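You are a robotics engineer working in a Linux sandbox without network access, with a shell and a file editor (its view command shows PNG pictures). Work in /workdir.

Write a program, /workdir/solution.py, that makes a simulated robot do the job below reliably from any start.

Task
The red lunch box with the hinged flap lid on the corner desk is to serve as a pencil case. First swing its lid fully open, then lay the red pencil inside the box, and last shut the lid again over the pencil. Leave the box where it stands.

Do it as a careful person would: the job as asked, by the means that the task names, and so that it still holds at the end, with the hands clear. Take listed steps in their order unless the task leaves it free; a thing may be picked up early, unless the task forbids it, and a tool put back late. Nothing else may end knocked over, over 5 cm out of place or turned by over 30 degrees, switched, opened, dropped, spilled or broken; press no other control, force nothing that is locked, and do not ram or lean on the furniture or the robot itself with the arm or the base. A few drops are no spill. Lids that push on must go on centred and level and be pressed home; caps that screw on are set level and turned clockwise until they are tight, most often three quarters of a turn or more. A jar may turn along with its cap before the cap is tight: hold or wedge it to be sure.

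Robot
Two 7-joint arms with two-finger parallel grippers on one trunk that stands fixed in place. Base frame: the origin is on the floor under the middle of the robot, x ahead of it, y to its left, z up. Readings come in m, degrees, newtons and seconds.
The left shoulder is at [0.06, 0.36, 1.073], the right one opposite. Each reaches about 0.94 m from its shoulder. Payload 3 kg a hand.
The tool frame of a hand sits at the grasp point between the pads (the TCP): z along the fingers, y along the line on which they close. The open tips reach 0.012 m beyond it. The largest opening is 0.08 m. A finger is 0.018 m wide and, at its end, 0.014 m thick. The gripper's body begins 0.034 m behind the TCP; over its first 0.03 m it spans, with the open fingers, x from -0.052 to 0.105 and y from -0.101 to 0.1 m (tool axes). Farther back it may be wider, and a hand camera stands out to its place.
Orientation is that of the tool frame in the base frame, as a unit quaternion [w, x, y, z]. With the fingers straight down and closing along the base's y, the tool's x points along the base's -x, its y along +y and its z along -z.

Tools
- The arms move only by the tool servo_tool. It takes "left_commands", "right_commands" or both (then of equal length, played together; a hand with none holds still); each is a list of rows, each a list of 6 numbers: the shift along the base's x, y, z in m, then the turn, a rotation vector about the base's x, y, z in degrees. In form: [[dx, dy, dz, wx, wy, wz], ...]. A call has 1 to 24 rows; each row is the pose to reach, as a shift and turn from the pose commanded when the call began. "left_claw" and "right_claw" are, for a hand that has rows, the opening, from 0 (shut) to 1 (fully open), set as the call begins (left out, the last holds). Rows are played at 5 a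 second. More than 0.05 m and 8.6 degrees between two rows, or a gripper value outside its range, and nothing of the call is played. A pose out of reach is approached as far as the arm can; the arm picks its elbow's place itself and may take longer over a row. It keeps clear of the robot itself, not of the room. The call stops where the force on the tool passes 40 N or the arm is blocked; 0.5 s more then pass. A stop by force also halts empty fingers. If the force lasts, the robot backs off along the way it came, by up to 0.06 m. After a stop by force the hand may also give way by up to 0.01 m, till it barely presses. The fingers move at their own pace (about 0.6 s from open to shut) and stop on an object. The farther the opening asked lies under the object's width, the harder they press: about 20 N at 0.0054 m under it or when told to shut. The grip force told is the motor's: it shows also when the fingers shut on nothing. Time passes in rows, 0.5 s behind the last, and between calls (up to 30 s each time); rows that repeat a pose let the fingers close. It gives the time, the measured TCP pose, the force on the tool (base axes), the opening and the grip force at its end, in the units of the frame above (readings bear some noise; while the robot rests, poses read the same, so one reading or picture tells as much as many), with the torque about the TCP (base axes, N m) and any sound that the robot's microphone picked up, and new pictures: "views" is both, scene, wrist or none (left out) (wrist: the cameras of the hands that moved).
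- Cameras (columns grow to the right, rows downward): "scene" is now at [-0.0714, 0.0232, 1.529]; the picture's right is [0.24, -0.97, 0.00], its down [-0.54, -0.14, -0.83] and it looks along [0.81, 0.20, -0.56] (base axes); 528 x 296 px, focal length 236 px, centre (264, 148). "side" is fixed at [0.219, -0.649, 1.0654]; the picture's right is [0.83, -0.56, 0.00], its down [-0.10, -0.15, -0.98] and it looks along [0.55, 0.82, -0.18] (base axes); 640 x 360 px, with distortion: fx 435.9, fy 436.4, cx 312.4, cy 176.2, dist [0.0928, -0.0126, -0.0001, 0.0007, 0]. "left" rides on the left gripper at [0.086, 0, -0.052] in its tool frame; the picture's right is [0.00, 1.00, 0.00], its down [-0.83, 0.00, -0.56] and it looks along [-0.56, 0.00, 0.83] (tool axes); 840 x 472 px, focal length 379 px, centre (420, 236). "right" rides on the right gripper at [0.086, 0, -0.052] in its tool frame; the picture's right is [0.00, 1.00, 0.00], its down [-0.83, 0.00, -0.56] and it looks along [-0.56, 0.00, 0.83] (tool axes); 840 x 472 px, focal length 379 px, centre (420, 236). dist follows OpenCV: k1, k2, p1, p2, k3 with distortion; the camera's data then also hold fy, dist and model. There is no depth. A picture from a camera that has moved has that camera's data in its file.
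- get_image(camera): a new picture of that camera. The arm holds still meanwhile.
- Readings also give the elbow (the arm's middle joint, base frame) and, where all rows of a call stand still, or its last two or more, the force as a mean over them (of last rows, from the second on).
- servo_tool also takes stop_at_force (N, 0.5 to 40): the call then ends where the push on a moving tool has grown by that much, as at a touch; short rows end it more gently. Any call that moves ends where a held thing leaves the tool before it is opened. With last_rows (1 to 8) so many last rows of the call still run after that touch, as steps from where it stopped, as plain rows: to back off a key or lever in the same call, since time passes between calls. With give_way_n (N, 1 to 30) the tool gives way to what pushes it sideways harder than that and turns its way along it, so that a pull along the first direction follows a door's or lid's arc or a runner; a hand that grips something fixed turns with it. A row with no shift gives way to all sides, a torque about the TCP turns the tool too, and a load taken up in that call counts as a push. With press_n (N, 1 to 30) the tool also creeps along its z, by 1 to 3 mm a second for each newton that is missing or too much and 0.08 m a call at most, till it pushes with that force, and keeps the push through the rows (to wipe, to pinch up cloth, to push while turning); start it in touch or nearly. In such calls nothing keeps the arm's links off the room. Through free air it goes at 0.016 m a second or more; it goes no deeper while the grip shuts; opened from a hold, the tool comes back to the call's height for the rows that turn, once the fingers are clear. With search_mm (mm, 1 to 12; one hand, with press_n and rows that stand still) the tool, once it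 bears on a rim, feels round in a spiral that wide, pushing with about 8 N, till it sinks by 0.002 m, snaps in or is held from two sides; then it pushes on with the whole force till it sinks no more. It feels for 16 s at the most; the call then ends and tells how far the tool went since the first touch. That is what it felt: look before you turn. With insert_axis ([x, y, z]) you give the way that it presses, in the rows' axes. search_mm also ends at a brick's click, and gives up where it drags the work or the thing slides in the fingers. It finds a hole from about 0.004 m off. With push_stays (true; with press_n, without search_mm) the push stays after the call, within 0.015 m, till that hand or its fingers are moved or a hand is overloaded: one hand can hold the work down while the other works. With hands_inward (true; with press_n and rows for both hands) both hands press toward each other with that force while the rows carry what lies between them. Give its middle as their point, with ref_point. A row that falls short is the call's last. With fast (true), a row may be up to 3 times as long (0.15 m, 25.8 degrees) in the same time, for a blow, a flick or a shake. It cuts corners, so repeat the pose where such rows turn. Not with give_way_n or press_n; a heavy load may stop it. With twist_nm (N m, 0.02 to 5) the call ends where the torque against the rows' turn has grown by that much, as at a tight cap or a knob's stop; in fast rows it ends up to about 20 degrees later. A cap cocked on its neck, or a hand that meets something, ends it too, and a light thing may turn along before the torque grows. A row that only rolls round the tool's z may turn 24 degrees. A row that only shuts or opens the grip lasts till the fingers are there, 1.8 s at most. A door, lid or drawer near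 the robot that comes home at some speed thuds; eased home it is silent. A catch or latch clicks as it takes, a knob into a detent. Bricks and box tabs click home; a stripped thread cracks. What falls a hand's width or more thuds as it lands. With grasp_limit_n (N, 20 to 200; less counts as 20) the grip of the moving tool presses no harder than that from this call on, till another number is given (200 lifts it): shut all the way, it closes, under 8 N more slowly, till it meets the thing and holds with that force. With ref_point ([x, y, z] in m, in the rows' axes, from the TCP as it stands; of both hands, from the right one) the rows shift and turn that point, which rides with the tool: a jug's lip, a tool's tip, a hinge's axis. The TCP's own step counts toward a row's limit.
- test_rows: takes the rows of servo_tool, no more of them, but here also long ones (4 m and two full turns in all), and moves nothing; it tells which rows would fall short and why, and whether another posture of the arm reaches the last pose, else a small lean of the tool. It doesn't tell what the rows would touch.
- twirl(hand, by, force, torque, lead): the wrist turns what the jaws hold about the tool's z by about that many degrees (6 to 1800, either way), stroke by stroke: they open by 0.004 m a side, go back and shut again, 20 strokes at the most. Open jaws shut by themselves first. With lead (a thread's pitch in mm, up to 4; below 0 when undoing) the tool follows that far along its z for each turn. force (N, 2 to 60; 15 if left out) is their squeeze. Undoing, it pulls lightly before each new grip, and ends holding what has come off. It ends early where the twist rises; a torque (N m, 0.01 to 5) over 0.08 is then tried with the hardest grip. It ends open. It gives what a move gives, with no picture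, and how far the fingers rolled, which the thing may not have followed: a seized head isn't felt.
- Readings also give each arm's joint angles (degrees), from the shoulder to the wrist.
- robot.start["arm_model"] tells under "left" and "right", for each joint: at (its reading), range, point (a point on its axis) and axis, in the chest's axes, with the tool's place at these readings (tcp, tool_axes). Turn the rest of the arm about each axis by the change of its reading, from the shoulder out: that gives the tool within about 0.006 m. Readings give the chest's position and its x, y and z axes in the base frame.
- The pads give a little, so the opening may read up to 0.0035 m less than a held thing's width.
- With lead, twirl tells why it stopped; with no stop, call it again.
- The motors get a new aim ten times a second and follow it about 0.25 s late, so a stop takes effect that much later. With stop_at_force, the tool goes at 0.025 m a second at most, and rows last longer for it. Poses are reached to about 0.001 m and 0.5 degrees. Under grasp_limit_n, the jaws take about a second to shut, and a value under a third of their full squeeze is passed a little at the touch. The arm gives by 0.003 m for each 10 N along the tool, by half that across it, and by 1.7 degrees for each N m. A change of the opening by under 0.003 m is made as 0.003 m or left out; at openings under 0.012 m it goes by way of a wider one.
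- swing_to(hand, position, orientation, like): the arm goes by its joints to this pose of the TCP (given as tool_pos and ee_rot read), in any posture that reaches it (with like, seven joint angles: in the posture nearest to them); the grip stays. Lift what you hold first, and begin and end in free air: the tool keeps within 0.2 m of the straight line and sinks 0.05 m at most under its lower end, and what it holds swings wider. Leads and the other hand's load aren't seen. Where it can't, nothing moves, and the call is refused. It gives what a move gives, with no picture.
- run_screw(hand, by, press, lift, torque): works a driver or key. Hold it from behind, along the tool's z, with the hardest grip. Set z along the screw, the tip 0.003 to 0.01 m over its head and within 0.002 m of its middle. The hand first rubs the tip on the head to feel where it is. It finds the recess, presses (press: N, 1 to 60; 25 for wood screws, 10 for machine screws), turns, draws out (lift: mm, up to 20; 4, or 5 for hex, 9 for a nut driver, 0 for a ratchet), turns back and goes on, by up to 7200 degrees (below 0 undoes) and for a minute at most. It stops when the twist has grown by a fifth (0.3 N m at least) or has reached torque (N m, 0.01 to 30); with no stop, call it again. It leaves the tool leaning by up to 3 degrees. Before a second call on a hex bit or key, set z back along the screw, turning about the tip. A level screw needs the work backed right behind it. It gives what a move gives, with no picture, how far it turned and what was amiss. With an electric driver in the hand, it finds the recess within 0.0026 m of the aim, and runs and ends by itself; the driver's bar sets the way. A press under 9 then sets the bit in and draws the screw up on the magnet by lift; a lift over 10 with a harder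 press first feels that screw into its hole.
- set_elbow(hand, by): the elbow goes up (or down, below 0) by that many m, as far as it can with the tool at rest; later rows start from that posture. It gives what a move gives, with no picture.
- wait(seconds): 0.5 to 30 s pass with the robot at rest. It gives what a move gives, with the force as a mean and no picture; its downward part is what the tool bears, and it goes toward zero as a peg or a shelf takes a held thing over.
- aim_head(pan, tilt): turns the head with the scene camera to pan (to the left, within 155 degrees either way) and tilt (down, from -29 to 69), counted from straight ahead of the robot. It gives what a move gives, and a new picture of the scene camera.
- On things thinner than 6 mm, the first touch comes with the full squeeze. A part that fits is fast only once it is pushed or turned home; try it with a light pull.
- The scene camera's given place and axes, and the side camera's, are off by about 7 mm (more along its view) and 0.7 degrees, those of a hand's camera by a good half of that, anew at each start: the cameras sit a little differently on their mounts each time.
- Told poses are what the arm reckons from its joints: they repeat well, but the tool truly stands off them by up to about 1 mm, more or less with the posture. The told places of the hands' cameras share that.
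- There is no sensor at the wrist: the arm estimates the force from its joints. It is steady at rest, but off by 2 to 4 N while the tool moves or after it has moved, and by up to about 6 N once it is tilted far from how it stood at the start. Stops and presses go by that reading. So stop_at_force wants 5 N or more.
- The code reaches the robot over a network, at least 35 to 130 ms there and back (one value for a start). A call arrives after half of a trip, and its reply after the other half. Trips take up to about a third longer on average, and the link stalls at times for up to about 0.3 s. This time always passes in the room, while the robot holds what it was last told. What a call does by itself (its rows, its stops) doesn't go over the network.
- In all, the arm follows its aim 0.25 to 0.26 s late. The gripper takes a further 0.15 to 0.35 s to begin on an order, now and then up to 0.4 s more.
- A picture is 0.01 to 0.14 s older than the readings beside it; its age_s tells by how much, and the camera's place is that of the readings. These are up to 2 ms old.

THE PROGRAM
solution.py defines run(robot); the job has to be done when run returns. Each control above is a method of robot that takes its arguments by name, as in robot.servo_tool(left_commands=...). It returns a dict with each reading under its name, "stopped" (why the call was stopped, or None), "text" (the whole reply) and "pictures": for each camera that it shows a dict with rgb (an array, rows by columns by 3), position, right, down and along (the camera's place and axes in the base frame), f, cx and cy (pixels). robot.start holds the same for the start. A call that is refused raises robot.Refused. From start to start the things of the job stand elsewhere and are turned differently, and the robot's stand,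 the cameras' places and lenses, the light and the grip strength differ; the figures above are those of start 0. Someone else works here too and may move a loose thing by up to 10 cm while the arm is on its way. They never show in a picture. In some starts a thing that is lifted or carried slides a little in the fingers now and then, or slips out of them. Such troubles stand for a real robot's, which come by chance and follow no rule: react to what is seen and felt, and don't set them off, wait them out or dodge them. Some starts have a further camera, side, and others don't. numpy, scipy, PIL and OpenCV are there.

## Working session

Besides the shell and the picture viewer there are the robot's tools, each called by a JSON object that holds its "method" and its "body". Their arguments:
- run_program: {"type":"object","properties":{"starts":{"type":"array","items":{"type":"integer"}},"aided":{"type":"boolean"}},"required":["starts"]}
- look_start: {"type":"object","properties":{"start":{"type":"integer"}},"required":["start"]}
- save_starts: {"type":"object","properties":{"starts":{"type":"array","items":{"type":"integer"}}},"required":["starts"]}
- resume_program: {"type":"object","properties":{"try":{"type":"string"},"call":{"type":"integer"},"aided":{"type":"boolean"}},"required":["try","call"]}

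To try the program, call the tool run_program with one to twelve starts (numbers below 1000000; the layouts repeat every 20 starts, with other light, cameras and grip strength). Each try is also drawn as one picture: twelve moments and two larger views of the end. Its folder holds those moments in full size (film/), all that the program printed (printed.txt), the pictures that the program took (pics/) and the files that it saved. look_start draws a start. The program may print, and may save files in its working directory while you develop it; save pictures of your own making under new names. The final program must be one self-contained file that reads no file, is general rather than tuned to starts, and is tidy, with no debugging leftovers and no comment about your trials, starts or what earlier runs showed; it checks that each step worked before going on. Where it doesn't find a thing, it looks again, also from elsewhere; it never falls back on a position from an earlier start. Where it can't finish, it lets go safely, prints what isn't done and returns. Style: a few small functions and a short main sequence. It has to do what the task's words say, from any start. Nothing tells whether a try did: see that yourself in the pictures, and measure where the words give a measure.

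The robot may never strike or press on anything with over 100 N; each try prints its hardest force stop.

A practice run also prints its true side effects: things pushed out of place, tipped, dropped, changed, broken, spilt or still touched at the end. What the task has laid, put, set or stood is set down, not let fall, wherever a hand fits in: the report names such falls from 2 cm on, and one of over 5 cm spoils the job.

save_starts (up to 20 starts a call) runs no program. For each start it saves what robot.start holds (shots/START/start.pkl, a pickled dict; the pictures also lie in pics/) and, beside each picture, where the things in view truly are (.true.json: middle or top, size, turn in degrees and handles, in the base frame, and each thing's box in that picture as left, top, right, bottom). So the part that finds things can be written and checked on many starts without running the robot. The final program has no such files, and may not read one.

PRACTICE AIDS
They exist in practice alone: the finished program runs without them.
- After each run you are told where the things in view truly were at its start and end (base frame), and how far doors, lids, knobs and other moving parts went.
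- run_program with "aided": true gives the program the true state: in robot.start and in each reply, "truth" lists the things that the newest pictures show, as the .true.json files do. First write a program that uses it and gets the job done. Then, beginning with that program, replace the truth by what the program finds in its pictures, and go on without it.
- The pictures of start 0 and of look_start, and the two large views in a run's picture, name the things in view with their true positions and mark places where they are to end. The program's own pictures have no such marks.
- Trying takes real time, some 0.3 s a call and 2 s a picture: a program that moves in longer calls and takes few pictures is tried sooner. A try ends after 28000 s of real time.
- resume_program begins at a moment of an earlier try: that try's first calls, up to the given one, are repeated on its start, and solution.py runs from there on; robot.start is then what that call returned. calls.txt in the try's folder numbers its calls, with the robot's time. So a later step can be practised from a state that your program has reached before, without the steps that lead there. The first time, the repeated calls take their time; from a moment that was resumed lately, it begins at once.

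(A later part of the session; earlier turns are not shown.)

```bash
cd /workdir; wc -l src/*.py solution.py; cat dev/build.sh; ls runs | tail -5
```

```text
   88 src/a_geo.py
  117 src/b_arm.py
  172 src/c_routes.py
  154 src/d_see.py
  118 src/e_move.py
   69 src/f_look.py
   64 src/g_catch.py
  161 src/h_job.py
   32 src/z_dev.py
  975 solution.py
 1950 total
#!/bin/bash
cd /workdir; cat src/[a-z]_*.py > solution.py; python3 -m py_compile solution.py
073_start44
073_start45
073_start48
074_start40
075_start40
```

```bash
cd /workdir; cat src/a_geo.py src/b_arm.py src/c_routes.py
```

```text
"""Open the red lunch box, lay the red pencil in it and shut it again."""
from collections import namedtuple
from itertools import product

import cv2
import numpy as np
from scipy.optimize import least_squares
from scipy.spatial import ConvexHull
from scipy.spatial.transform import Rotation

UP = np.array([0., 0., 1.])
DESK = .73
HINGE_Z, HINGE_BACK = .775, .071      # height of the hinge; how far it lies behind the box's middle
HALF_LONG, HALF_WIDE, CORNER = .105, .069, .0235
LID_THICK, LID_AJAR, LID_OPEN = .03, 2.6, 105


class Failed(Exception):
    """A step that could not be done."""


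# ---------------------------------------------------------------- geometry

def unit(v):
    return np.asarray(v, float) / np.linalg.norm(v)


def turn(axis, degrees):
    return Rotation.from_rotvec(unit(axis) * degrees, degrees=True).as_matrix()


def frame(z, x):
    """Tool axes with the fingers along z and the camera on the side of x."""
    z = unit(z)
    x = unit(x - z * np.dot(x, z))
    return np.column_stack([x, np.cross(z, x), z])


def lean(toward, degrees):
    """Turn that tips the top of an upright thing toward a level direction."""
    return turn(np.cross(UP, toward), degrees)


def block_distance(points, half, corner=0.):
    """Distance of points from a block about the origin whose upright edges are rounded."""
    d = abs(points) - half + [corner, corner, 0]
    side = np.linalg.norm(np.maximum(d[..., :2], 0), axis=-1) + np.minimum(d[..., :2].max(-1), 0) - corner
    return np.hypot(np.maximum(side, 0), np.maximum(d[..., 2], 0)) + np.minimum(np.maximum(side, d[..., 2]), 0)


def rod_distance(points, a, b):
    along = np.clip((points - a) @ (b - a) / np.dot(b - a, b - a), 0, 1)
    return np.linalg.norm(points - a - along[..., None] * (b - a), axis=-1)


class Box:
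    """Where the box stands and how far its lid is open: front points from the hinge to the lip, side along the hinge."""

    def __init__(self, x, y, heading, angle=0.):
        self.pose, self.angle = np.array([x, y, heading]), angle
        self.front = turn(UP, heading)[:, 0]
        self.side = np.cross(UP, self.front)
        self.middle = np.array([x, y, DESK])
        self.hinge = np.array([x, y, HINGE_Z]) - HINGE_BACK * self.front

    def offset(self, other):
        """How far the other box stands from this one, and by how many degrees it is turned."""
        return np.linalg.norm(other.middle - self.middle), (other.pose[2] - self.pose[2] + 180) % 360 - 180

    def lid_axes(self, angle):
        """Columns: from the hinge to the lip, along the hinge, out of the lid's top."""
        return lean(-self.front, angle) @ np.column_stack([self.front, self.side, UP])

    def distance(self, points, angle):
        base = (points - self.middle - .022 * UP) @ self.lid_axes(0)
        lid = (points - self.hinge) @ self.lid_axes(angle) - [HINGE_BACK, 0, LID_THICK / 2]
        return np.minimum(block_distance(base, np.array([HALF_WIDE, HALF_LONG, .022]), CORNER),
                          block_distance(lid, np.array([HALF_WIDE, HALF_LONG, LID_THICK / 2]), CORNER))


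def room_distance(points, corner):
    """Distance from the desk top and the furniture around it, which is placed from the desk's near left corner."""
    p = points - corner
    monitor = block_distance(p - [.49, -.12, .53], np.array([.355, .12, .22]))
    mug = rod_distance(p, np.array([.35, -.36, 0]), np.array([.35, -.36, .06])) - .075
    fleece = rod_distance(p, np.array([.06, -.77, -.03]), np.array([.5, -1.17, .2])) - .04
    chair = rod_distance(p, np.array([.28, -1.04, .15]), np.array([.56, -1.2, .22])) - .09
    return np.minimum.reduce([p[..., 2], monitor, mug, fleece, chair])


# ---------------------------------------------------------------- arms

# Balls (x, y, z, radius in the tool frame) that fill the palm, the camera and the wrist.
HAND = np.array([[0, y, z, r] for y in (-.08, -.04, 0, .04, .08) for z, r in ((-.056, .02), (-.08, .025))]
                + [[-.036, 0, -.064, .02], [.096, 0, -.066, .02], [.055, 0, -.085, .012],
                   [0, -.065, -.125, .028], [0, .065, -.125, .028]]
                + [[0, 0, z, .048] for z in (-.14, -.19, -.245)])
FINGERS = np.array([[0, y, -.006, .02] for y in (-.045, 0, .045)])
RADII = np.r_[[.085] * 4, [.07] * 4, [.06] * 2, HAND[:, 3], FINGERS[:, 3]]
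BERTH = RADII + .015 * (np.arange(len(RADII)) < 10)    # the links keep wider of the other arm than the hand does
WRIST_REACH = .719
CAMERA = np.array([.086, 0, -.052])

Pose = namedtuple('Pose', 'p R')
Route = namedtuple('Route', 'poses angles cost note snug widths', defaults=[0, None, .008, None])    # angles: of the lid, pose by pose
Pencil = namedtuple('Pencil', 'middle way')
Plan = namedtuple('Plan', 'room score arm route postures')


def shifted(pose, shift):
    return Pose(pose.p + shift, pose.R)


def twist(a, b):
    return Rotation.from_matrix(b.R @ a.R.T).as_rotvec(degrees=True)


def between(a, b, share):
    return Pose(a.p + (b.p - a.p) * share, Rotation.from_rotvec(twist(a, b) * share, degrees=True).as_matrix() @ a.R)


class Arm:
    """One arm: its kinematics for many postures at once, its readings and its commanded pose."""

    def __init__(self, start, side):
        model, chest = start['arm_model'][side], np.array(start['chest position'])
        self.side = side
        self.zero, self.axes = np.array(model['at']), np.array(model['axis'])
        self.low, self.high = np.array(model['range']).T
        self.points = chest + model['point']
        self.tool = Pose(chest + model['tcp'], np.array(model['tool_axes']).T)
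        self.read(start)
        self.aim = self.pose

    def read(self, reply):
        rotation = Rotation.from_quat(np.roll(reply[self.side + '_ee_rot'], -1))
        self.pose = Pose(np.array(reply[self.side + '_tool_pos']), rotation.as_matrix())
        self.force = np.array(reply[self.side + '_contact_force'])
        self.width = reply[self.side + '_gripper_width']
        self.joints = np.array(reply[self.side + '_joint angles'])

    def forward(self, q):
        R, shift = np.tile(np.eye(3), (len(q), 1, 1)), np.zeros((len(q), 3))
        points, axes = [], []
        for point, axis, angles in zip(self.points, self.axes, (q - self.zero).T):
            points.append(R @ point + shift)
            axes.append(R @ axis)
            R = R @ Rotation.from_rotvec(np.outer(angles, axis), degrees=True).as_matrix()
            shift = points[-1] - R @ point
        return np.stack(points, 1), np.stack(axes, 1), Pose(R @ self.tool.p + shift, R @ self.tool.R)

    def inverse(self, q, goal, rounds):
        """Postures that reach the goals with the least motion from q, and how far they miss."""
        for _ in range(rounds):
            points, axes, tool = self.forward(q)
            twist = Rotation.from_matrix(goal.R @ tool.R.transpose(0, 2, 1)).as_rotvec()
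            miss = np.hstack([goal.p - tool.p, .2 * twist])
            J = np.concatenate([np.cross(axes, tool.p[:, None] - points), .2 * axes], 2)
            step = np.degrees(J @ np.linalg.solve(J.transpose(0, 2, 1) @ J + 1e-4 * np.eye(6), miss[..., None]))
            q = np.clip(q + step[..., 0] / np.maximum(1, abs(step).max(1) / 25), self.low, self.high)
        return q, np.linalg.norm(miss, axis=1)

    def balls(self, q):
        """Middles of the balls that fill the arm; their sizes are RADII."""
        points, axes, tool = self.forward(q)
        shoulder, elbow, wrist = points[:, 1], points[:, 3], points[:, 5]
        links = [shoulder + (elbow - shoulder) * s for s in (0, .33, .67, 1)]
        links += [elbow + (wrist - elbow) * s for s in (.25, .5, .75, 1)]
        links += [wrist + axes[:, 5] * s for s in (-.055, .055)]
        hand = tool.p[:, None] + np.vstack([HAND, FINGERS])[:, :3] @ tool.R.transpose(0, 2, 1)
        return np.concatenate([np.stack(links, 1), hand], 1)

    def leeway(self, q, box, angle, place, other, snug=None):
        """Room left in each posture, in m; the hand may come close only where it is not to stay free."""
        balls = self.balls(q)
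        body = slice(-len(FINGERS) if snug else None)
        reach = WRIST_REACH - np.linalg.norm(balls[:, 7] - balls[:, 0], axis=1)
        joint = np.minimum(q - self.low, self.high - q).min(1)
        pillar = rod_distance(balls[:, 6:], self.points[0] - .4 * UP, self.points[0]) - RADII[6:] - .12
        folded = np.linalg.norm(balls[:, 10:, None] - balls[:, None, 2:6], axis=3) - RADII[10:, None] - RADII[2:6]
        apart = np.linalg.norm(balls[:, body, None] - other, axis=3) - BERTH[body, None] - BERTH
        room = (room_distance(balls, place) - RADII)[:, body]
        near = (box.distance(balls, angle) - RADII)[:, body]
        return np.minimum.reduce([2 * reach, joint / 500, pillar.min(1), folded.min((1, 2)) + .02, apart.min((1, 2)),
                                  room.min(1), near.min(1) + (snug or -.005)])

    def plan(self, routes, box, place, other, prefer=0):
        """The route, and the postures along it, that leave the most room; other: the other arm's balls."""
        seeds = [self.zero + [swivel, 0, -swivel, 0, 0, 0, roll] for swivel in (-80, -40, 0, 40, 80) for roll in (-170, -60, 50)]
        seeds = np.array([self.joints] + seeds)
        chosen = np.repeat(np.arange(len(routes)), len(seeds))
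        postures, room = np.tile(seeds, (len(routes), 1))[:, None], np.full(len(chosen), .03)
        for i, angle in enumerate(routes[0].angles):
            goal = Pose(*(np.array(part)[chosen] for part in zip(*(route.poses[i] for route in routes))))
            q, miss = self.inverse(postures[:, -1], goal, 4 if i else 20)
            room = np.minimum(room, self.leeway(q, box, angle, place, other, routes[0].snug if i else None) - 5 * miss)
            hopeful = room >= min(-.03, room.max())
            chosen, postures, room = chosen[hopeful], np.hstack([postures, q[:, None]])[hopeful], room[hopeful]
        for share in np.linspace(0, 1, 13)[2:-1]:
            way = self.joints + (postures[:, 1] - self.joints) * share
            room = np.minimum(room, self.leeway(way, box, routes[0].angles[0], place, other))
        score = np.minimum(room, 6 * room) - np.array([route.cost for route in routes])[chosen]
        elbow_out = self.forward(postures[:, -1])[0][:, 3, 1] * np.sign(self.points[0, 1])
        best = np.argmax(score + prefer * elbow_out - abs(postures[:, 1] - self.joints).sum(1) * 1e-5)
        return Plan(room[best], score[best], self, routes[chosen[best]], postures[best, 1:])


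# ---------------------------------------------------------------- routes of the hands

def hook_route(box, end, pitch, roll, flip):
    """Jaws round the lip, rolled toward the given end so that the pad on that side comes just under it."""
    R = lean(box.front, pitch) @ lean(end, roll) @ frame(-UP, flip * box.front)
    p = box.hinge + .1412 * box.front + .031 * np.sin(np.radians(roll)) * UP - .0033 * end - R @ [-.009 * flip, 0, -.005]
    poses = [Pose(p + .02 * box.front + .08 * UP, R), Pose(p + .015 * box.front, R), Pose(p, R)]
    return Route(poses, (0, 0, 0), abs(pitch - 3) * 6e-4 + abs(roll - 11) * 5e-4, (pitch, roll, flip), .02)


def brace_route(box, end, outward, spin, rearward):
    """A corner of the shut fingers' tip comes against the end of the box, just under the rim of its base."""
    camera = end * np.sin(np.radians(spin)) - box.front * np.cos(np.radians(spin))
    R = lean(-box.front, rearward) @ lean(end, outward) @ frame(-UP, camera)
    corner = min((R @ [x, y, .012] for x in (-.009, .009) for y in (-.014, .014)), key=(end + .1 * UP).dot)
    p = box.hinge + .108 * box.front + .104 * end - .005 * UP - corner
    poses = [Pose(p + .07 * end + .06 * UP, R), Pose(p + .02 * end, R), Pose(p, R)]
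    return Route(poses, (0, 0, 0), abs(rearward) * 2e-4, (outward, spin, rearward))


def brace_routes(box, end):
    slants = [(34, spin, rearward) for spin in (10, 30, 50) for rearward in (-10, 0, 7)] + [(42, 52, 0), (40, 32, 9)]
    return [brace_route(box, end, *slant) for slant in slants]


def fork_pose(box, angle, bearing, dip, aside, depth, inside, flip):
    """Jaws astride the lid's front edge, the lower one by depth under the lip, and the opening that leaves a little play.

    The hand is turned off the lid's middle line by bearing, off its plane by dip, and shifted along the edge by aside.
    """
    radial, side, normal = box.lid_axes(angle).T
    bearing, (cos, sin) = np.radians(bearing), turn(UP, dip)[:2, 0]
    away = radial * np.cos(bearing) + side * np.sin(bearing)
    along, across, sideways = -cos * away - sin * normal, cos * normal - sin * away, np.cross(normal, away)
    lip, rim, top = (back / np.cos(bearing) * away + up * normal for back, up in ((0, .002), (-.0065, 0), (-.013, .03)))
    tips = max(lip @ along + depth, top @ along + .014)
    lower = min(lip @ across, rim @ across, (inside + tips * sin) / cos) - .001
    upper = max(top @ across, (LID_THICK + tips * sin) / cos) + .007
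    p = box.hinge + .1465 * radial + aside * side + (tips - .012) * along + (lower + upper) / 2 * across
    return Pose(p - .009 * np.sign(bearing) * sideways, frame(along, flip * sideways)), upper - lower


def fork_route(box, swing, shutting, low, high, dip, flip):
    """Carries the lid between the open jaws; low and high are the bearings when it is ajar and when it is open.

    The box is light, so the fingers slide along the lid only where that does not drag it.
    """
    bearings = np.interp(swing, (14, 82), (low, high))
    dips = np.interp(swing, (0, 26, 38, LID_OPEN), (38, 22, 21, dip))
    asides = np.interp(swing, (60, 94), (0, high * .0017))
    depths = np.interp(swing, (3, 26), (.0105, .022)) if shutting else np.interp(swing, (26, 48, 71), (.0105, .018, .022))
    poses, widths = zip(*(fork_pose(box, *stage, .016 if shutting else .028, flip) for stage in zip(swing, bearings, dips, asides, depths)))
    cost = abs(low) * 4e-4 + abs(high) * 3e-4 + max(-dip, 0) * 4e-4
    ends = [[-size * poses[i].R[:, 2] for size in (.025, .07)] for i in (0, -1)]
    if swing[0] == LID_AJAR and not shutting:
        ends[0] = [.02 * box.front, .02 * box.front + .07 * UP]
    return lid_route(swing, poses, widths, ends, cost, (low, high, dip, flip))


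def pinch_route(box, swing, pitch, flip):
    """Carries the lid by the two ends of its lip, the hand turning with it."""
    R = lean(UP[::-1], pitch) @ frame(-UP, flip * UP[::-1])
    corner = np.array([.141, 0, -.004 + .006 * np.sin(np.radians(pitch))])
    p = corner - R @ [-.009 * flip, 0, .012]
    poses = [Pose(box.hinge + axes @ p, axes @ R) for axes in map(box.lid_axes, swing)]
    ends = [.008 * box.front, .008 * box.front + .07 * UP], [.025 * UP, .07 * UP]
    return lid_route(swing, poses, [.05] * len(swing), ends, abs(pitch - 5) * 1e-4 - .015, (pitch, flip))


def lid_route(swing, poses, widths, ends, cost, note):
    """A swing of the lid; ends holds the shifts that take the hand clear of it at the low and at the high end."""
    before, after = ([shifted(poses[i], shift) for shift in ends[i]] for i in (0, -1))
    return Route([*before[::-1], *poses, *after], np.pad(swing, 2, 'edge'), cost, note, widths=widths)


def lid_routes(box, shutting):
    now = LID_AJAR if box.angle < 10 else LID_OPEN if box.angle > 100 else box.angle
    swing = np.linspace(*((LID_AJAR, now) if shutting else (now, LID_OPEN)), 10)
    forks = product((-12, 0, 12), (-35, -18, 0, 18, 35), (-30 if shutting else -48, -22 if shutting else -32, -12, 5), (1, -1))
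    routes = [fork_route(box, swing, shutting, *shape) for shape in forks]
    routes += [pinch_route(box, swing, *shape) for shape in product((0, 5, 15, 30, 45), (1, -1))]
    order = slice(None, None, -1 if shutting else 1)
    return [route._replace(poses=route.poses[order], angles=route.angles[order], widths=route.widths[order]) for route in routes]


def tip_down(point, R):
    """The pose in which the lowest edge of the fingers' tips lies at a point."""
    return Pose(point - R @ [.009 * np.clip(-20 * R[2, 0], -1, 1), 0, .012], R)


def press_routes(box):
    """The shut fingers come down on the lid behind its lip."""
    spot = box.hinge + .112 * box.front + LID_THICK * UP
    routes = []
    for yaw, slant in product((90, 180, 270), (12, 20, 30)):
        R = lean(-unit(spot * [1, 1, 0]), slant) @ frame(-UP, turn(UP, yaw) @ unit(spot * [1, 1, 0]))
        poses = [tip_down(spot + height * UP, R) for height in (.07, .014, -.003)]
        routes.append(Route(poses, (LID_AJAR, LID_AJAR, 0), slant * 4e-4, (yaw, slant)))
    return routes


def pencil_pose(middle, way, tilt, roll=0):
    """The grip on a pencil that points along way; the hand leans along it by tilt."""
    return tip_down(middle - .0025 * UP, turn(way, roll) @ lean(way, tilt) @ frame(-UP, way))


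def carry_route(box, pencil, goal, tilt, askew, roll, cost):
    """Takes the pencil to a goal, over the open lid only where that is in the way. Jaws set askew turn it as they shut."""
    off_middle = 8e-4 * tilt * (not askew)
    first = pencil_pose(pencil.middle + off_middle * pencil.way, turn(UP, askew) @ pencil.way, tilt)
    last = pencil_pose(goal.middle + off_middle * goal.way, goal.way, tilt, roll)
    above = shifted(first, -.08 * first.R[:, 2])
    line = np.linspace(above.p, last.p, 9) * [1, 1, 0] + .88 * UP
    height = .82 if box.distance(line, LID_OPEN).min() > .095 else .96
    over = [Pose(np.r_[pose.p[:2], height], pose.R) for pose in (above, last)]
    poses = [above, first, between(first, above, .5), above, between(above, over[0], .5)]
    poses += [between(*over, share) for share in np.linspace(0, 1, 7)] + [between(over[1], last, .5), last]
    cost += (abs(tilt) + abs(roll)) * 2e-4 + abs(askew) * 2e-4 + np.linalg.norm(twist(first, last)) * 2e-5
    return Route(poses, [LID_OPEN] * len(poses), cost, (tilt, askew, roll, height, np.round(goal[1], 1)), widths=[.07 if askew else .045])


def carry_routes(box, pencil, goals, rolls):
    """goals: the pencil's middle and direction there, and what speaks against that place."""
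    grips = [(tilt, 0) for tilt in (-32, -16, 0, 16)] + list(product((-14, 0, 14), (-50, 50)))
    return [carry_route(box, Pencil(pencil.middle, flip * pencil.way), Pencil(middle, sign * way), *grip, roll, cost)
            for (middle, way, cost), flip, sign, grip, roll in product(goals, (1, -1), (1, -1), grips, rolls)]


def places_in_box(box):
    floor = box.middle + .009 * UP
    return [(floor + ahead * box.front + aside * box.side, turn(UP, skew) @ box.side, abs(skew) * 1e-4 + abs(aside) * .2)
            for ahead, aside, skew in ((.028, 0, 0), (.028, .012, 0), (.028, -.012, 0), (.012, 0, 30), (.012, 0, -30))]


def places_on_desk(box, corner):
    """Near the desk's front edge and clear of the lid, from where either hand can take the pencil on."""
    spots = np.array([[corner[0] + .09, box.middle[1] + apart, DESK + .0045] for apart in np.arange(.2, .36, .01)])
    spot = spots[np.argmax(box.distance(spots + .14 * UP, LID_OPEN) > .14)]
    return [(spot, np.array(way), .04) for way in ([1., 0, 0], [0, 1., 0])]


def view_routes(box, target, distance, yaws, pitch=0):
    """Poses that show the target to a hand's camera: obliquely from the robot's side turned by a yaw, from above with pitch."""
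    toward, routes = unit(target * [1, 1, 0]), []
    for yaw, slant in product(yaws, (0, 12, 24)):
        camera = turn(UP, yaw) @ -toward
        R = lean(-toward, slant) @ lean(-camera, pitch) @ frame(-UP, camera)
        p = target - R @ (CAMERA + distance * unit([-.66, 0, .75]))
        routes.append(Route([Pose(p, R)], [box.angle], slant * (3e-4 + pitch * 3e-5) + yaws.index(yaw) * .005))
    return routes


def slide_routes(box, goal):
    """The tips of the spread fingers rest on the lid, or on the floor of the open box, and take the box along."""
    back, height, width = (0, .0725, .08) if box.angle < 10 else (.02, .002, .03)
    spots = [place.middle - back * place.front + height * UP for place in (box, goal)]
    toward, routes = unit(box.middle * [1, 1, 0]), []
    for flip, yaw, slant in product((1, -1), (0, -30, 30), (15, 30)):
        R = turn(UP, yaw) @ lean(-toward, slant) @ frame(-UP, flip * toward)
        first, last = tip_down(spots[0], R), tip_down(spots[1], turn(UP, box.offset(goal)[1]) @ R)
        poses = [shifted(first, .09 * UP), shifted(first, .014 * UP), first, last, shifted(last, .014 * UP), shifted(last, .09 * UP)]
        routes.append(Route(poses, [box.angle] * 6, slant * 4e-4 + abs(yaw) * 1e-4, (flip, yaw, slant), widths=[width]))
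    return routes


def stands(home, angle, shoulder):
    """The box in its own place, then ever farther from it: drawn toward the shoulder, shifted to the left, turned."""
    toward = unit((shoulder - home.middle)[:2])
    changes = [(0, 0, 0), (0, .025, 0), (0, 0, 15), (0, 0, -15), (.045, 0, 0), *product((.02, .045), (0,), (29, -29))]
    return [Box(*(home.pose + [*(drawn * toward + [0, left]), turned]), angle) for drawn, left, turned in changes]
```

```bash
cd /workdir; cat src/d_see.py src/e_move.py src/f_look.py
```

```text
# ---------------------------------------------------------------- seeing

def camera_axes(view):
    return np.column_stack([view['right'], view['down'], view['along']])


def project(view, points):
    local = (points - view['position']) @ camera_axes(view)
    return local[..., :2] / np.maximum(local[..., 2:], 1e-3) * view['f'] + [view['cx'], view['cy']]


def sample(image, pixels):
    pixels = pixels.astype(np.float32)
    return cv2.remap(image, pixels[..., 0], pixels[..., 1], cv2.INTER_LINEAR)


def top_view(view, middle, half, height, cell):
    """The picture laid onto a level square, and the place of each of its cells."""
    steps = np.arange(-half, half, cell)
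    x, y = np.meshgrid(middle[0] + steps, middle[1] + steps, indexing='ij')
    places = np.dstack([x, y, np.full_like(x, height)])
    return sample(view['rgb'], project(view, places)), places


def tinted(rgb, low, high, saturation):
    """Mask of the pixels whose hue lies between low and high degrees, red being 0."""
    hue, strength, value = cv2.split(cv2.cvtColor(rgb.astype(np.float32) / 255, cv2.COLOR_RGB2HSV))
    hue = (hue + 180) % 360 - 180
    return ((low < hue) & (hue < high) & (strength > saturation) & (value > .15)).astype(np.uint8)


def redness(rgb):
    """How red each pixel is, about nothing for wood, paper and greys, and the mask of the red things."""
    r, g, b = cv2.split(cv2.GaussianBlur(rgb.astype(np.float32), (0, 0), .8))
    red = r - 2 * g + b
    return red, ((red > .17 * (r + 25)) & (red > .5 * morph(red, cv2.MORPH_DILATE, 7))).astype(np.uint8)


def morph(image, operation, size):
    return cv2.morphologyEx(image, operation, cv2.getStructuringElement(cv2.MORPH_ELLIPSE, (size, size)))


def patches(mask):
    count, labels = cv2.connectedComponents(mask)
    return [labels == i for i in range(1, count)]


def extent(points):
    """Middle, direction, length and breadth of a level patch."""
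    axes = np.linalg.svd(points - points.mean(0), full_matrices=False)[2]
    low, high = np.percentile(points @ axes.T, (.5, 99.5), axis=0)
    return (low + high) / 2 @ axes, axes[0], *(high - low)[:2]


def spot_box(view):
    """Roughly where the box stands, from the head's picture; which long side has the lip is left open."""
    rgb, places = top_view(view, (.7, 0), .6, HINGE_Z, .004)
    patch = max(patches(morph(redness(rgb)[1], cv2.MORPH_OPEN, 9)), key=np.sum, default=None)
    if patch is not None:
        middle, way, length, breadth = extent(places[patch])
        if .18 < length < .33 and .11 < breadth < .26:
            return Box(*middle[:2], np.degrees(np.arctan2(way[1], way[0])) + 90)


def spot_desk_corner(view, inside, half):
    """The near left corner of the wooden top around a point."""
    rgb, places = top_view(view, inside, half, DESK, .004)
    around = np.linalg.norm(places - inside, axis=2) < half / 3
    strength = cv2.cvtColor(rgb, cv2.COLOR_RGB2HSV)[..., 1][around & (tinted(rgb, 18, 48, .3) > 0)] / 255
    if len(strength) > 100:
        wood = morph(tinted(rgb, 18, 48, .75 * np.median(strength)), cv2.MORPH_OPEN, 7)
        top = max(patches(wood), key=lambda patch: (patch & around).sum(), default=around)
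        points = places[top & (places[..., 0] < inside[0] + .03)]
        left = np.percentile(points[:, 1], 99.5)
        return np.array([points[points[:, 1] > left - .015, 0].min(), left, DESK])


def shell(*rings):
    """Corner points of a part of the box; each ring gives a height over the hinge and the half width there."""
    arc = np.array([turn(UP, angle)[:2, 0] for angle in np.linspace(0, 90, 5)]) * CORNER - CORNER
    return np.array([[HINGE_BACK + sx * (half + x), sy * (half + .0357 + y), z]
                     for (z, half), (x, y), sx, sy in product(rings, arc, (1, -1), (1, -1))])


def block(*ranges):
    return np.array(list(product(*ranges)))


# The convex parts of the box, in the axes of Box.lid_axes: base, flap and knuckles; lid and lip.
BASE_PARTS = [shell((-.045, .06), (-.038, .063), (-.0015, .0678)), block((.13, .1412), (-.0235, .0235), (-.0225, -.002)),
              *(block((-.0021, .003), (side * .035, side * .083), (-.001, .001)) for side in (1, -1))]
LID_PARTS = [shell((0, .0684), (.0237, .0658), (.028, .061)), block((.14, .1449), (-.0337, .0337), (.002, .009))]


def outline(view):
    """Pixels on the sharp stretches of the edge of the largest red thing."""
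    red, mask = redness(view['rgb'])
    mask = morph(morph(mask, cv2.MORPH_CLOSE, 5), cv2.MORPH_OPEN, 9)
    contours = cv2.findContours(mask, cv2.RETR_EXTERNAL, cv2.CHAIN_APPROX_NONE)[0]
    edge = max(contours, key=cv2.contourArea, default=np.zeros((0, 1, 2), int))[::3, 0]
    return edge[morph(red, cv2.MORPH_GRADIENT, 5)[edge[:, 1], edge[:, 0]] > 25]


def outside(view, pixels, box):
    """By how many pixels each one lies outside the box's silhouette."""
    parts = [box.hinge + part @ box.lid_axes(angle).T for parts, angle in ((BASE_PARTS, 0), (LID_PARTS, box.angle)) for part in parts]
    hulls = [ConvexHull(project(view, part)).equations for part in parts]
    return np.min([(pixels @ hull[:, :2].T + hull[:, 2]).max(1) for hull in hulls], 0)


def remounted(view, error):
    """The view with its camera shifted and turned on its mount, in units of the usual error."""
    axes = camera_axes(view)
    right, down, along = (axes @ Rotation.from_rotvec(error[3:] * .4, degrees=True).as_matrix()).T
    return dict(view, position=view['position'] + axes @ error[:3] * .003, right=right, down=down, along=along)


def fit_box(views, guess):
    """Fits the box, and the camera's mount with it, to the outlines; gives the share of them that agrees, and the box."""
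    edges = [outline(view) for view in views]

    def misses(x, slack):
        off = np.concatenate([outside(remounted(view, x[4:10]), edge, Box(*x[:4])) for view, edge in zip(views, edges)])
        return np.r_[x[4:], .3 * slack * np.arctan((off + .5 + .5 * x[10]) / slack)]

    x = np.r_[guess.pose, guess.angle, np.zeros(7)]
    for slack in (30, 5, 1):
        fit = least_squares(misses, x, x_scale=[.001, .001] + [1] * 9, max_nfev=25, ftol=1e-4, args=(slack,))
        x = fit.x
    return np.sum(abs(fit.fun[7:]) < .3) / max(len(fit.fun) - 7, 300), Box(*x[:4])


def spot_pencil(view, near):
    """The pencil on the desk: a straight, thin, red thing of its length."""
    rgb, places = top_view(view, near, .3, DESK + .004, .001)
    mask = redness(rgb)[1] & tinted(rgb, -25, 12, .3)
    thin = morph(mask & ~morph(morph(mask, cv2.MORPH_OPEN, 17), cv2.MORPH_DILATE, 7), cv2.MORPH_OPEN, 3)
    for patch in patches(thin):
        if patch.sum() > 400:
            middle, way, length, breadth = extent(places[patch])
            if .1 < length < .14 and breadth < .014:
                return Pencil(middle, way)


def pencil_on_floor(view, box):
    """Whether the pencil's two ends, which are not red, show on the floor of the box."""
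    rgb, places = top_view(view, box.middle, .13, DESK + .008, .001)
    floor = block_distance((places - box.middle) @ box.lid_axes(0), np.array([.063, .098, 1]), CORNER) < 0
    red = redness(rgb)[0]
    pale = (red < .55 * morph(red, cv2.MORPH_CLOSE, 21)) & floor
    spots = [places[patch].mean(0) for patch in patches(pale.astype(np.uint8)) if 8 < patch.sum() < 250]
    return any(.118 < np.linalg.norm(a - b) < .14 for a, b in product(spots, spots))


# ---------------------------------------------------------------- moving

class Rig:
    """The robot with its two arms, and what it has seen: the desk's corner, the box at first and now."""

    def __init__(self, robot):
        self.robot = robot
        self.arms = Arm(robot.start, 'left'), Arm(robot.start, 'right')
        self.corner = self.home = self.box = self.views = None
        self.reply, self.setbacks = robot.start, 0

    def other(self, arm):
        return self.arms[arm is self.arms[0]]

    def read(self, reply):
        self.reply = reply
        for arm in self.arms:
            arm.read(reply)
        return reply

    def look(self, camera):
        keep(self, camera, self.robot.get_image(camera=camera)); return self.kept  #DEV
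        return self.robot.get_image(camera=camera)['pictures'][camera]

    def move(self, paths, step=.03, claw=None, **options):
        """Leads each arm through its poses; False where a force or the arm's reach ended the move."""
        rows = {arm: [arm.aim] for arm in paths}
        for goals in zip(*paths.values()):
            legs = [(rows[arm][-1], goal) for arm, goal in zip(paths, goals)]
            span = max(max(np.linalg.norm(b.p - a.p), np.linalg.norm(twist(a, b)) * .004) for a, b in legs)
            count = int(span / step) + 1
            for arm, (a, b) in zip(paths, legs):
                rows[arm] += [between(a, b, (i + 1) / count) for i in range(count)]
        for first in range(1, len(rows[arm]), 24):
            for arm in paths:
                part = rows[arm][first:first + 24]
                options[arm.side + '_commands'] = [[*(pose.p - arm.aim.p), *twist(arm.aim, pose)] for pose in part]
                if claw is not None:
                    options[arm.side + '_claw'] = min(claw / .08, 1)
                arm.aim = part[-1]
            reply = self.read(self.robot.servo_tool(**options))
            if reply['stopped'] or 'out of reach' in reply['text']:
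                log('   !!', reply['stopped'], [l for l in reply['text'].split('\n') if 'reach' in l])  #DEV
                for arm in self.arms if reply['stopped'] else paths:
                    arm.aim = arm.pose
                return False
        return True

    def lead(self, arm, poses, **options):
        if not self.move({arm: poses}, **options):
            raise Failed(f'the {arm.side} hand was stopped on its way')

    def settle(self, arm, width):
        """Sets the jaws in free air and counts later moves from where the hand has come to rest."""
        self.grip(arm, width)
        log('   off', np.round((arm.pose.p - arm.aim.p) * 1e3, 1), np.round(twist(arm.aim, arm.pose), 1))  #DEV
        arm.aim = arm.pose

    def grip(self, arm, width, **options):
        self.move({arm: [arm.aim] * 4}, claw=width, **options)

    def plan(self, arms, routes, box, other_joints=None, prefer=0):
        """The best plan for one of the arms, the other standing where it is or in the given posture."""
        plans = []
        for arm in arms:
            other = self.other(arm)
            balls = other.balls(np.array([other.joints if other_joints is None else other_joints]))[0]
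            plans.append(arm.plan(routes, box, self.corner, balls, prefer))
        return max(plans, key=lambda plan: plan.score)

    def swing(self, plan):
        """Goes by the joints to the first pose of a plan; False unless the robot finds the rest of it within reach."""
        arm, (first, *rest) = plan.arm, plan.route.poses
        try:
            reply = self.read(self.robot.swing_to(
                hand=arm.side, position=first.p.tolist(), like=plan.postures[0].tolist(),
                orientation=np.roll(Rotation.from_matrix(first.R).as_quat(), 1).tolist()))
        except self.robot.Refused as refusal:
            log('   refused', str(refusal)[:200])  #DEV
            return False
        arm.aim = arm.pose
        if reply['stopped']:
            raise Failed(f'the {arm.side} arm was stopped on its way')
        rows = [[*(pose.p - arm.aim.p), *twist(arm.aim, pose)] for pose in [first] + rest]
        text = self.robot.test_rows(**{arm.side + '_commands': rows})['text']
        if 'fall short' in text: log('   test', round(plan.score, 3), plan.route.note, text[:200])  #DEV
        return 'fall short' not in text

    def set_out(self, arms, routes, prefer=0):
        """Brings one of the arms to the start of the best route that it can follow."""
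        for _ in range(4):
            plan = self.plan(arms, routes, self.box, prefer=prefer)
            log('  plan', plan.arm.side, round(plan.room, 3), plan.route.note)  #DEV
            if plan.room > -.02 and self.swing(plan):
                return plan.arm, plan.route
            routes = [route for route in routes if route is not plan.route] or routes
        raise Failed('no hand finds a way there')


def park(rig, arm):
    spots = [np.array([x, np.sign(arm.points[0, 1]) * y, 1.02]) for x, y in ((.36, .3), (.33, .2))]
    if min(np.linalg.norm(arm.pose.p - spot) for spot in spots) > .01:
        turns = [frame(-UP, turn(UP, yaw) @ [-1, 0, 0]) for yaw in (0, 90)]
        rig.set_out([arm], [Route([Pose(*pose)], [rig.box.angle]) for pose in product(spots, turns)])


def let_go(rig):
    """Sets down a pencil that is still held, and draws the hands back from the things on the desk."""
    for arm in rig.arms:
        if arm.pose.p[2] < 1 and arm.pose.p[0] > .4:
            holding = .004 < arm.width < .011
            if holding:
                rig.move({arm: [Pose(np.r_[arm.aim.p[:2], DESK + .014], arm.aim.R)]}, step=.01, stop_at_force=6)
            rig.grip(arm, .02 if holding else .08 * (arm.width > .004))
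            back = shifted(arm.aim, -.04 * arm.aim.R[:, 2])
            rig.move({arm: [back, shifted(back, .05 * UP)]}, step=.01)


# ---------------------------------------------------------------- looking

def look_at(rig, arm, target, distance, yaws, pitch=0):
    rig.set_out([arm], view_routes(rig.box, target, distance, yaws, pitch))
    if arm.width < .07:
        rig.grip(arm, .08)
    return rig.look(arm.side)


def survey(rig):
    """Looks at the box from three sides and measures where it stands and how far its lid is open."""
    for arm in (rig.arms[1], rig.arms[1], rig.arms[0], rig.arms[1]):
        park(rig, rig.other(arm))
        last, low = rig.box, rig.box.angle < 10
        target, distance = (last.middle + .04 * UP, .3) if low else (last.middle + .08 * UP, .38)
        rig.views = [look_at(rig, arm, target, distance, yaws) for yaws in ((-80, -60, -40), (0,), (80, 60, 40))]
        guesses = product((0,) if rig.home else (0, 180), (0,) if low else (0, 60, LID_OPEN))
        fits = [fit_box(rig.views, Box(*(last.pose + [0, 0, half]), angle)) for half, angle in guesses]
        share, box = max(fits, key=lambda fit: fit[0])
        log('  survey', np.round([f[0] for f in fits], 2), np.round(np.r_[box.pose * [1e3, 1e3, 1], box.angle], 1), error(rig, box))  #DEV
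        if share > .4:
            rig.box = box
        if share > .65 and last.offset(box)[0] < .05 and low == (box.angle < 10):
            return park(rig, arm)
    raise Failed('the box is not seen clearly')


def find_box(rig):
    """Spreads the arms, spots the box and the desk with the head's camera, and takes a close look at both."""
    rig.move({arm: [Pose(np.array([.28, .56 * np.sign(arm.points[0, 1]), 1.12]), arm.aim.R)] for arm in rig.arms}, step=.04)
    for pan, tilt in ((0, 45), (-25, 50), (25, 50), (0, 30)):
        view = rig.read(rig.robot.aim_head(pan=pan, tilt=tilt))['pictures']['scene']
        rig.box = spot_box(view)
        rig.corner = rig.box and spot_desk_corner(view, rig.box.middle, .9)
        if rig.corner is not None:
            break
    else:
        raise Failed('the box is not found')
    inside = rig.corner + [.07, -.12, 0]
    corner = spot_desk_corner(look_at(rig, rig.arms[0], inside, .36, (-90, -45, 0), 25), inside, .25)
    log('corner', np.round(rig.corner, 3), corner)  #DEV
    if corner is not None and np.linalg.norm(corner - rig.corner) < .08:
        rig.corner = corner
    survey(rig)
    rig.home = rig.box


def find_pencil(rig):
    for aside, ahead, arm in ((.25, .17, 0), (.15, .1, 0), (.4, .2, 0), (.12, .3, 0), (-.12, .12, 1)):
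        arm, target = rig.arms[arm], np.array([rig.corner[0] + ahead, rig.box.middle[1] + aside, DESK])
        try:
            pencil = spot_pencil(look_at(rig, arm, target, .38, (180, -135, 135, -90, 90), 30), target)
        except Failed:
            continue
        finally:
            park(rig, arm)
        if pencil:
            return pencil
    raise Failed('the pencil is not found')


def check_box(rig, arm):
    """A last look before a hand closes in on the box."""
    view = rig.look(arm.side)
    log('  check', np.round(np.percentile(np.r_[-999, outside(view, outline(view), rig.box)], (50, 90, 100))))  #DEV
    if np.sum(outside(view, outline(view), rig.box) > 50) > 25:
        raise Failed('the box has been moved')
```

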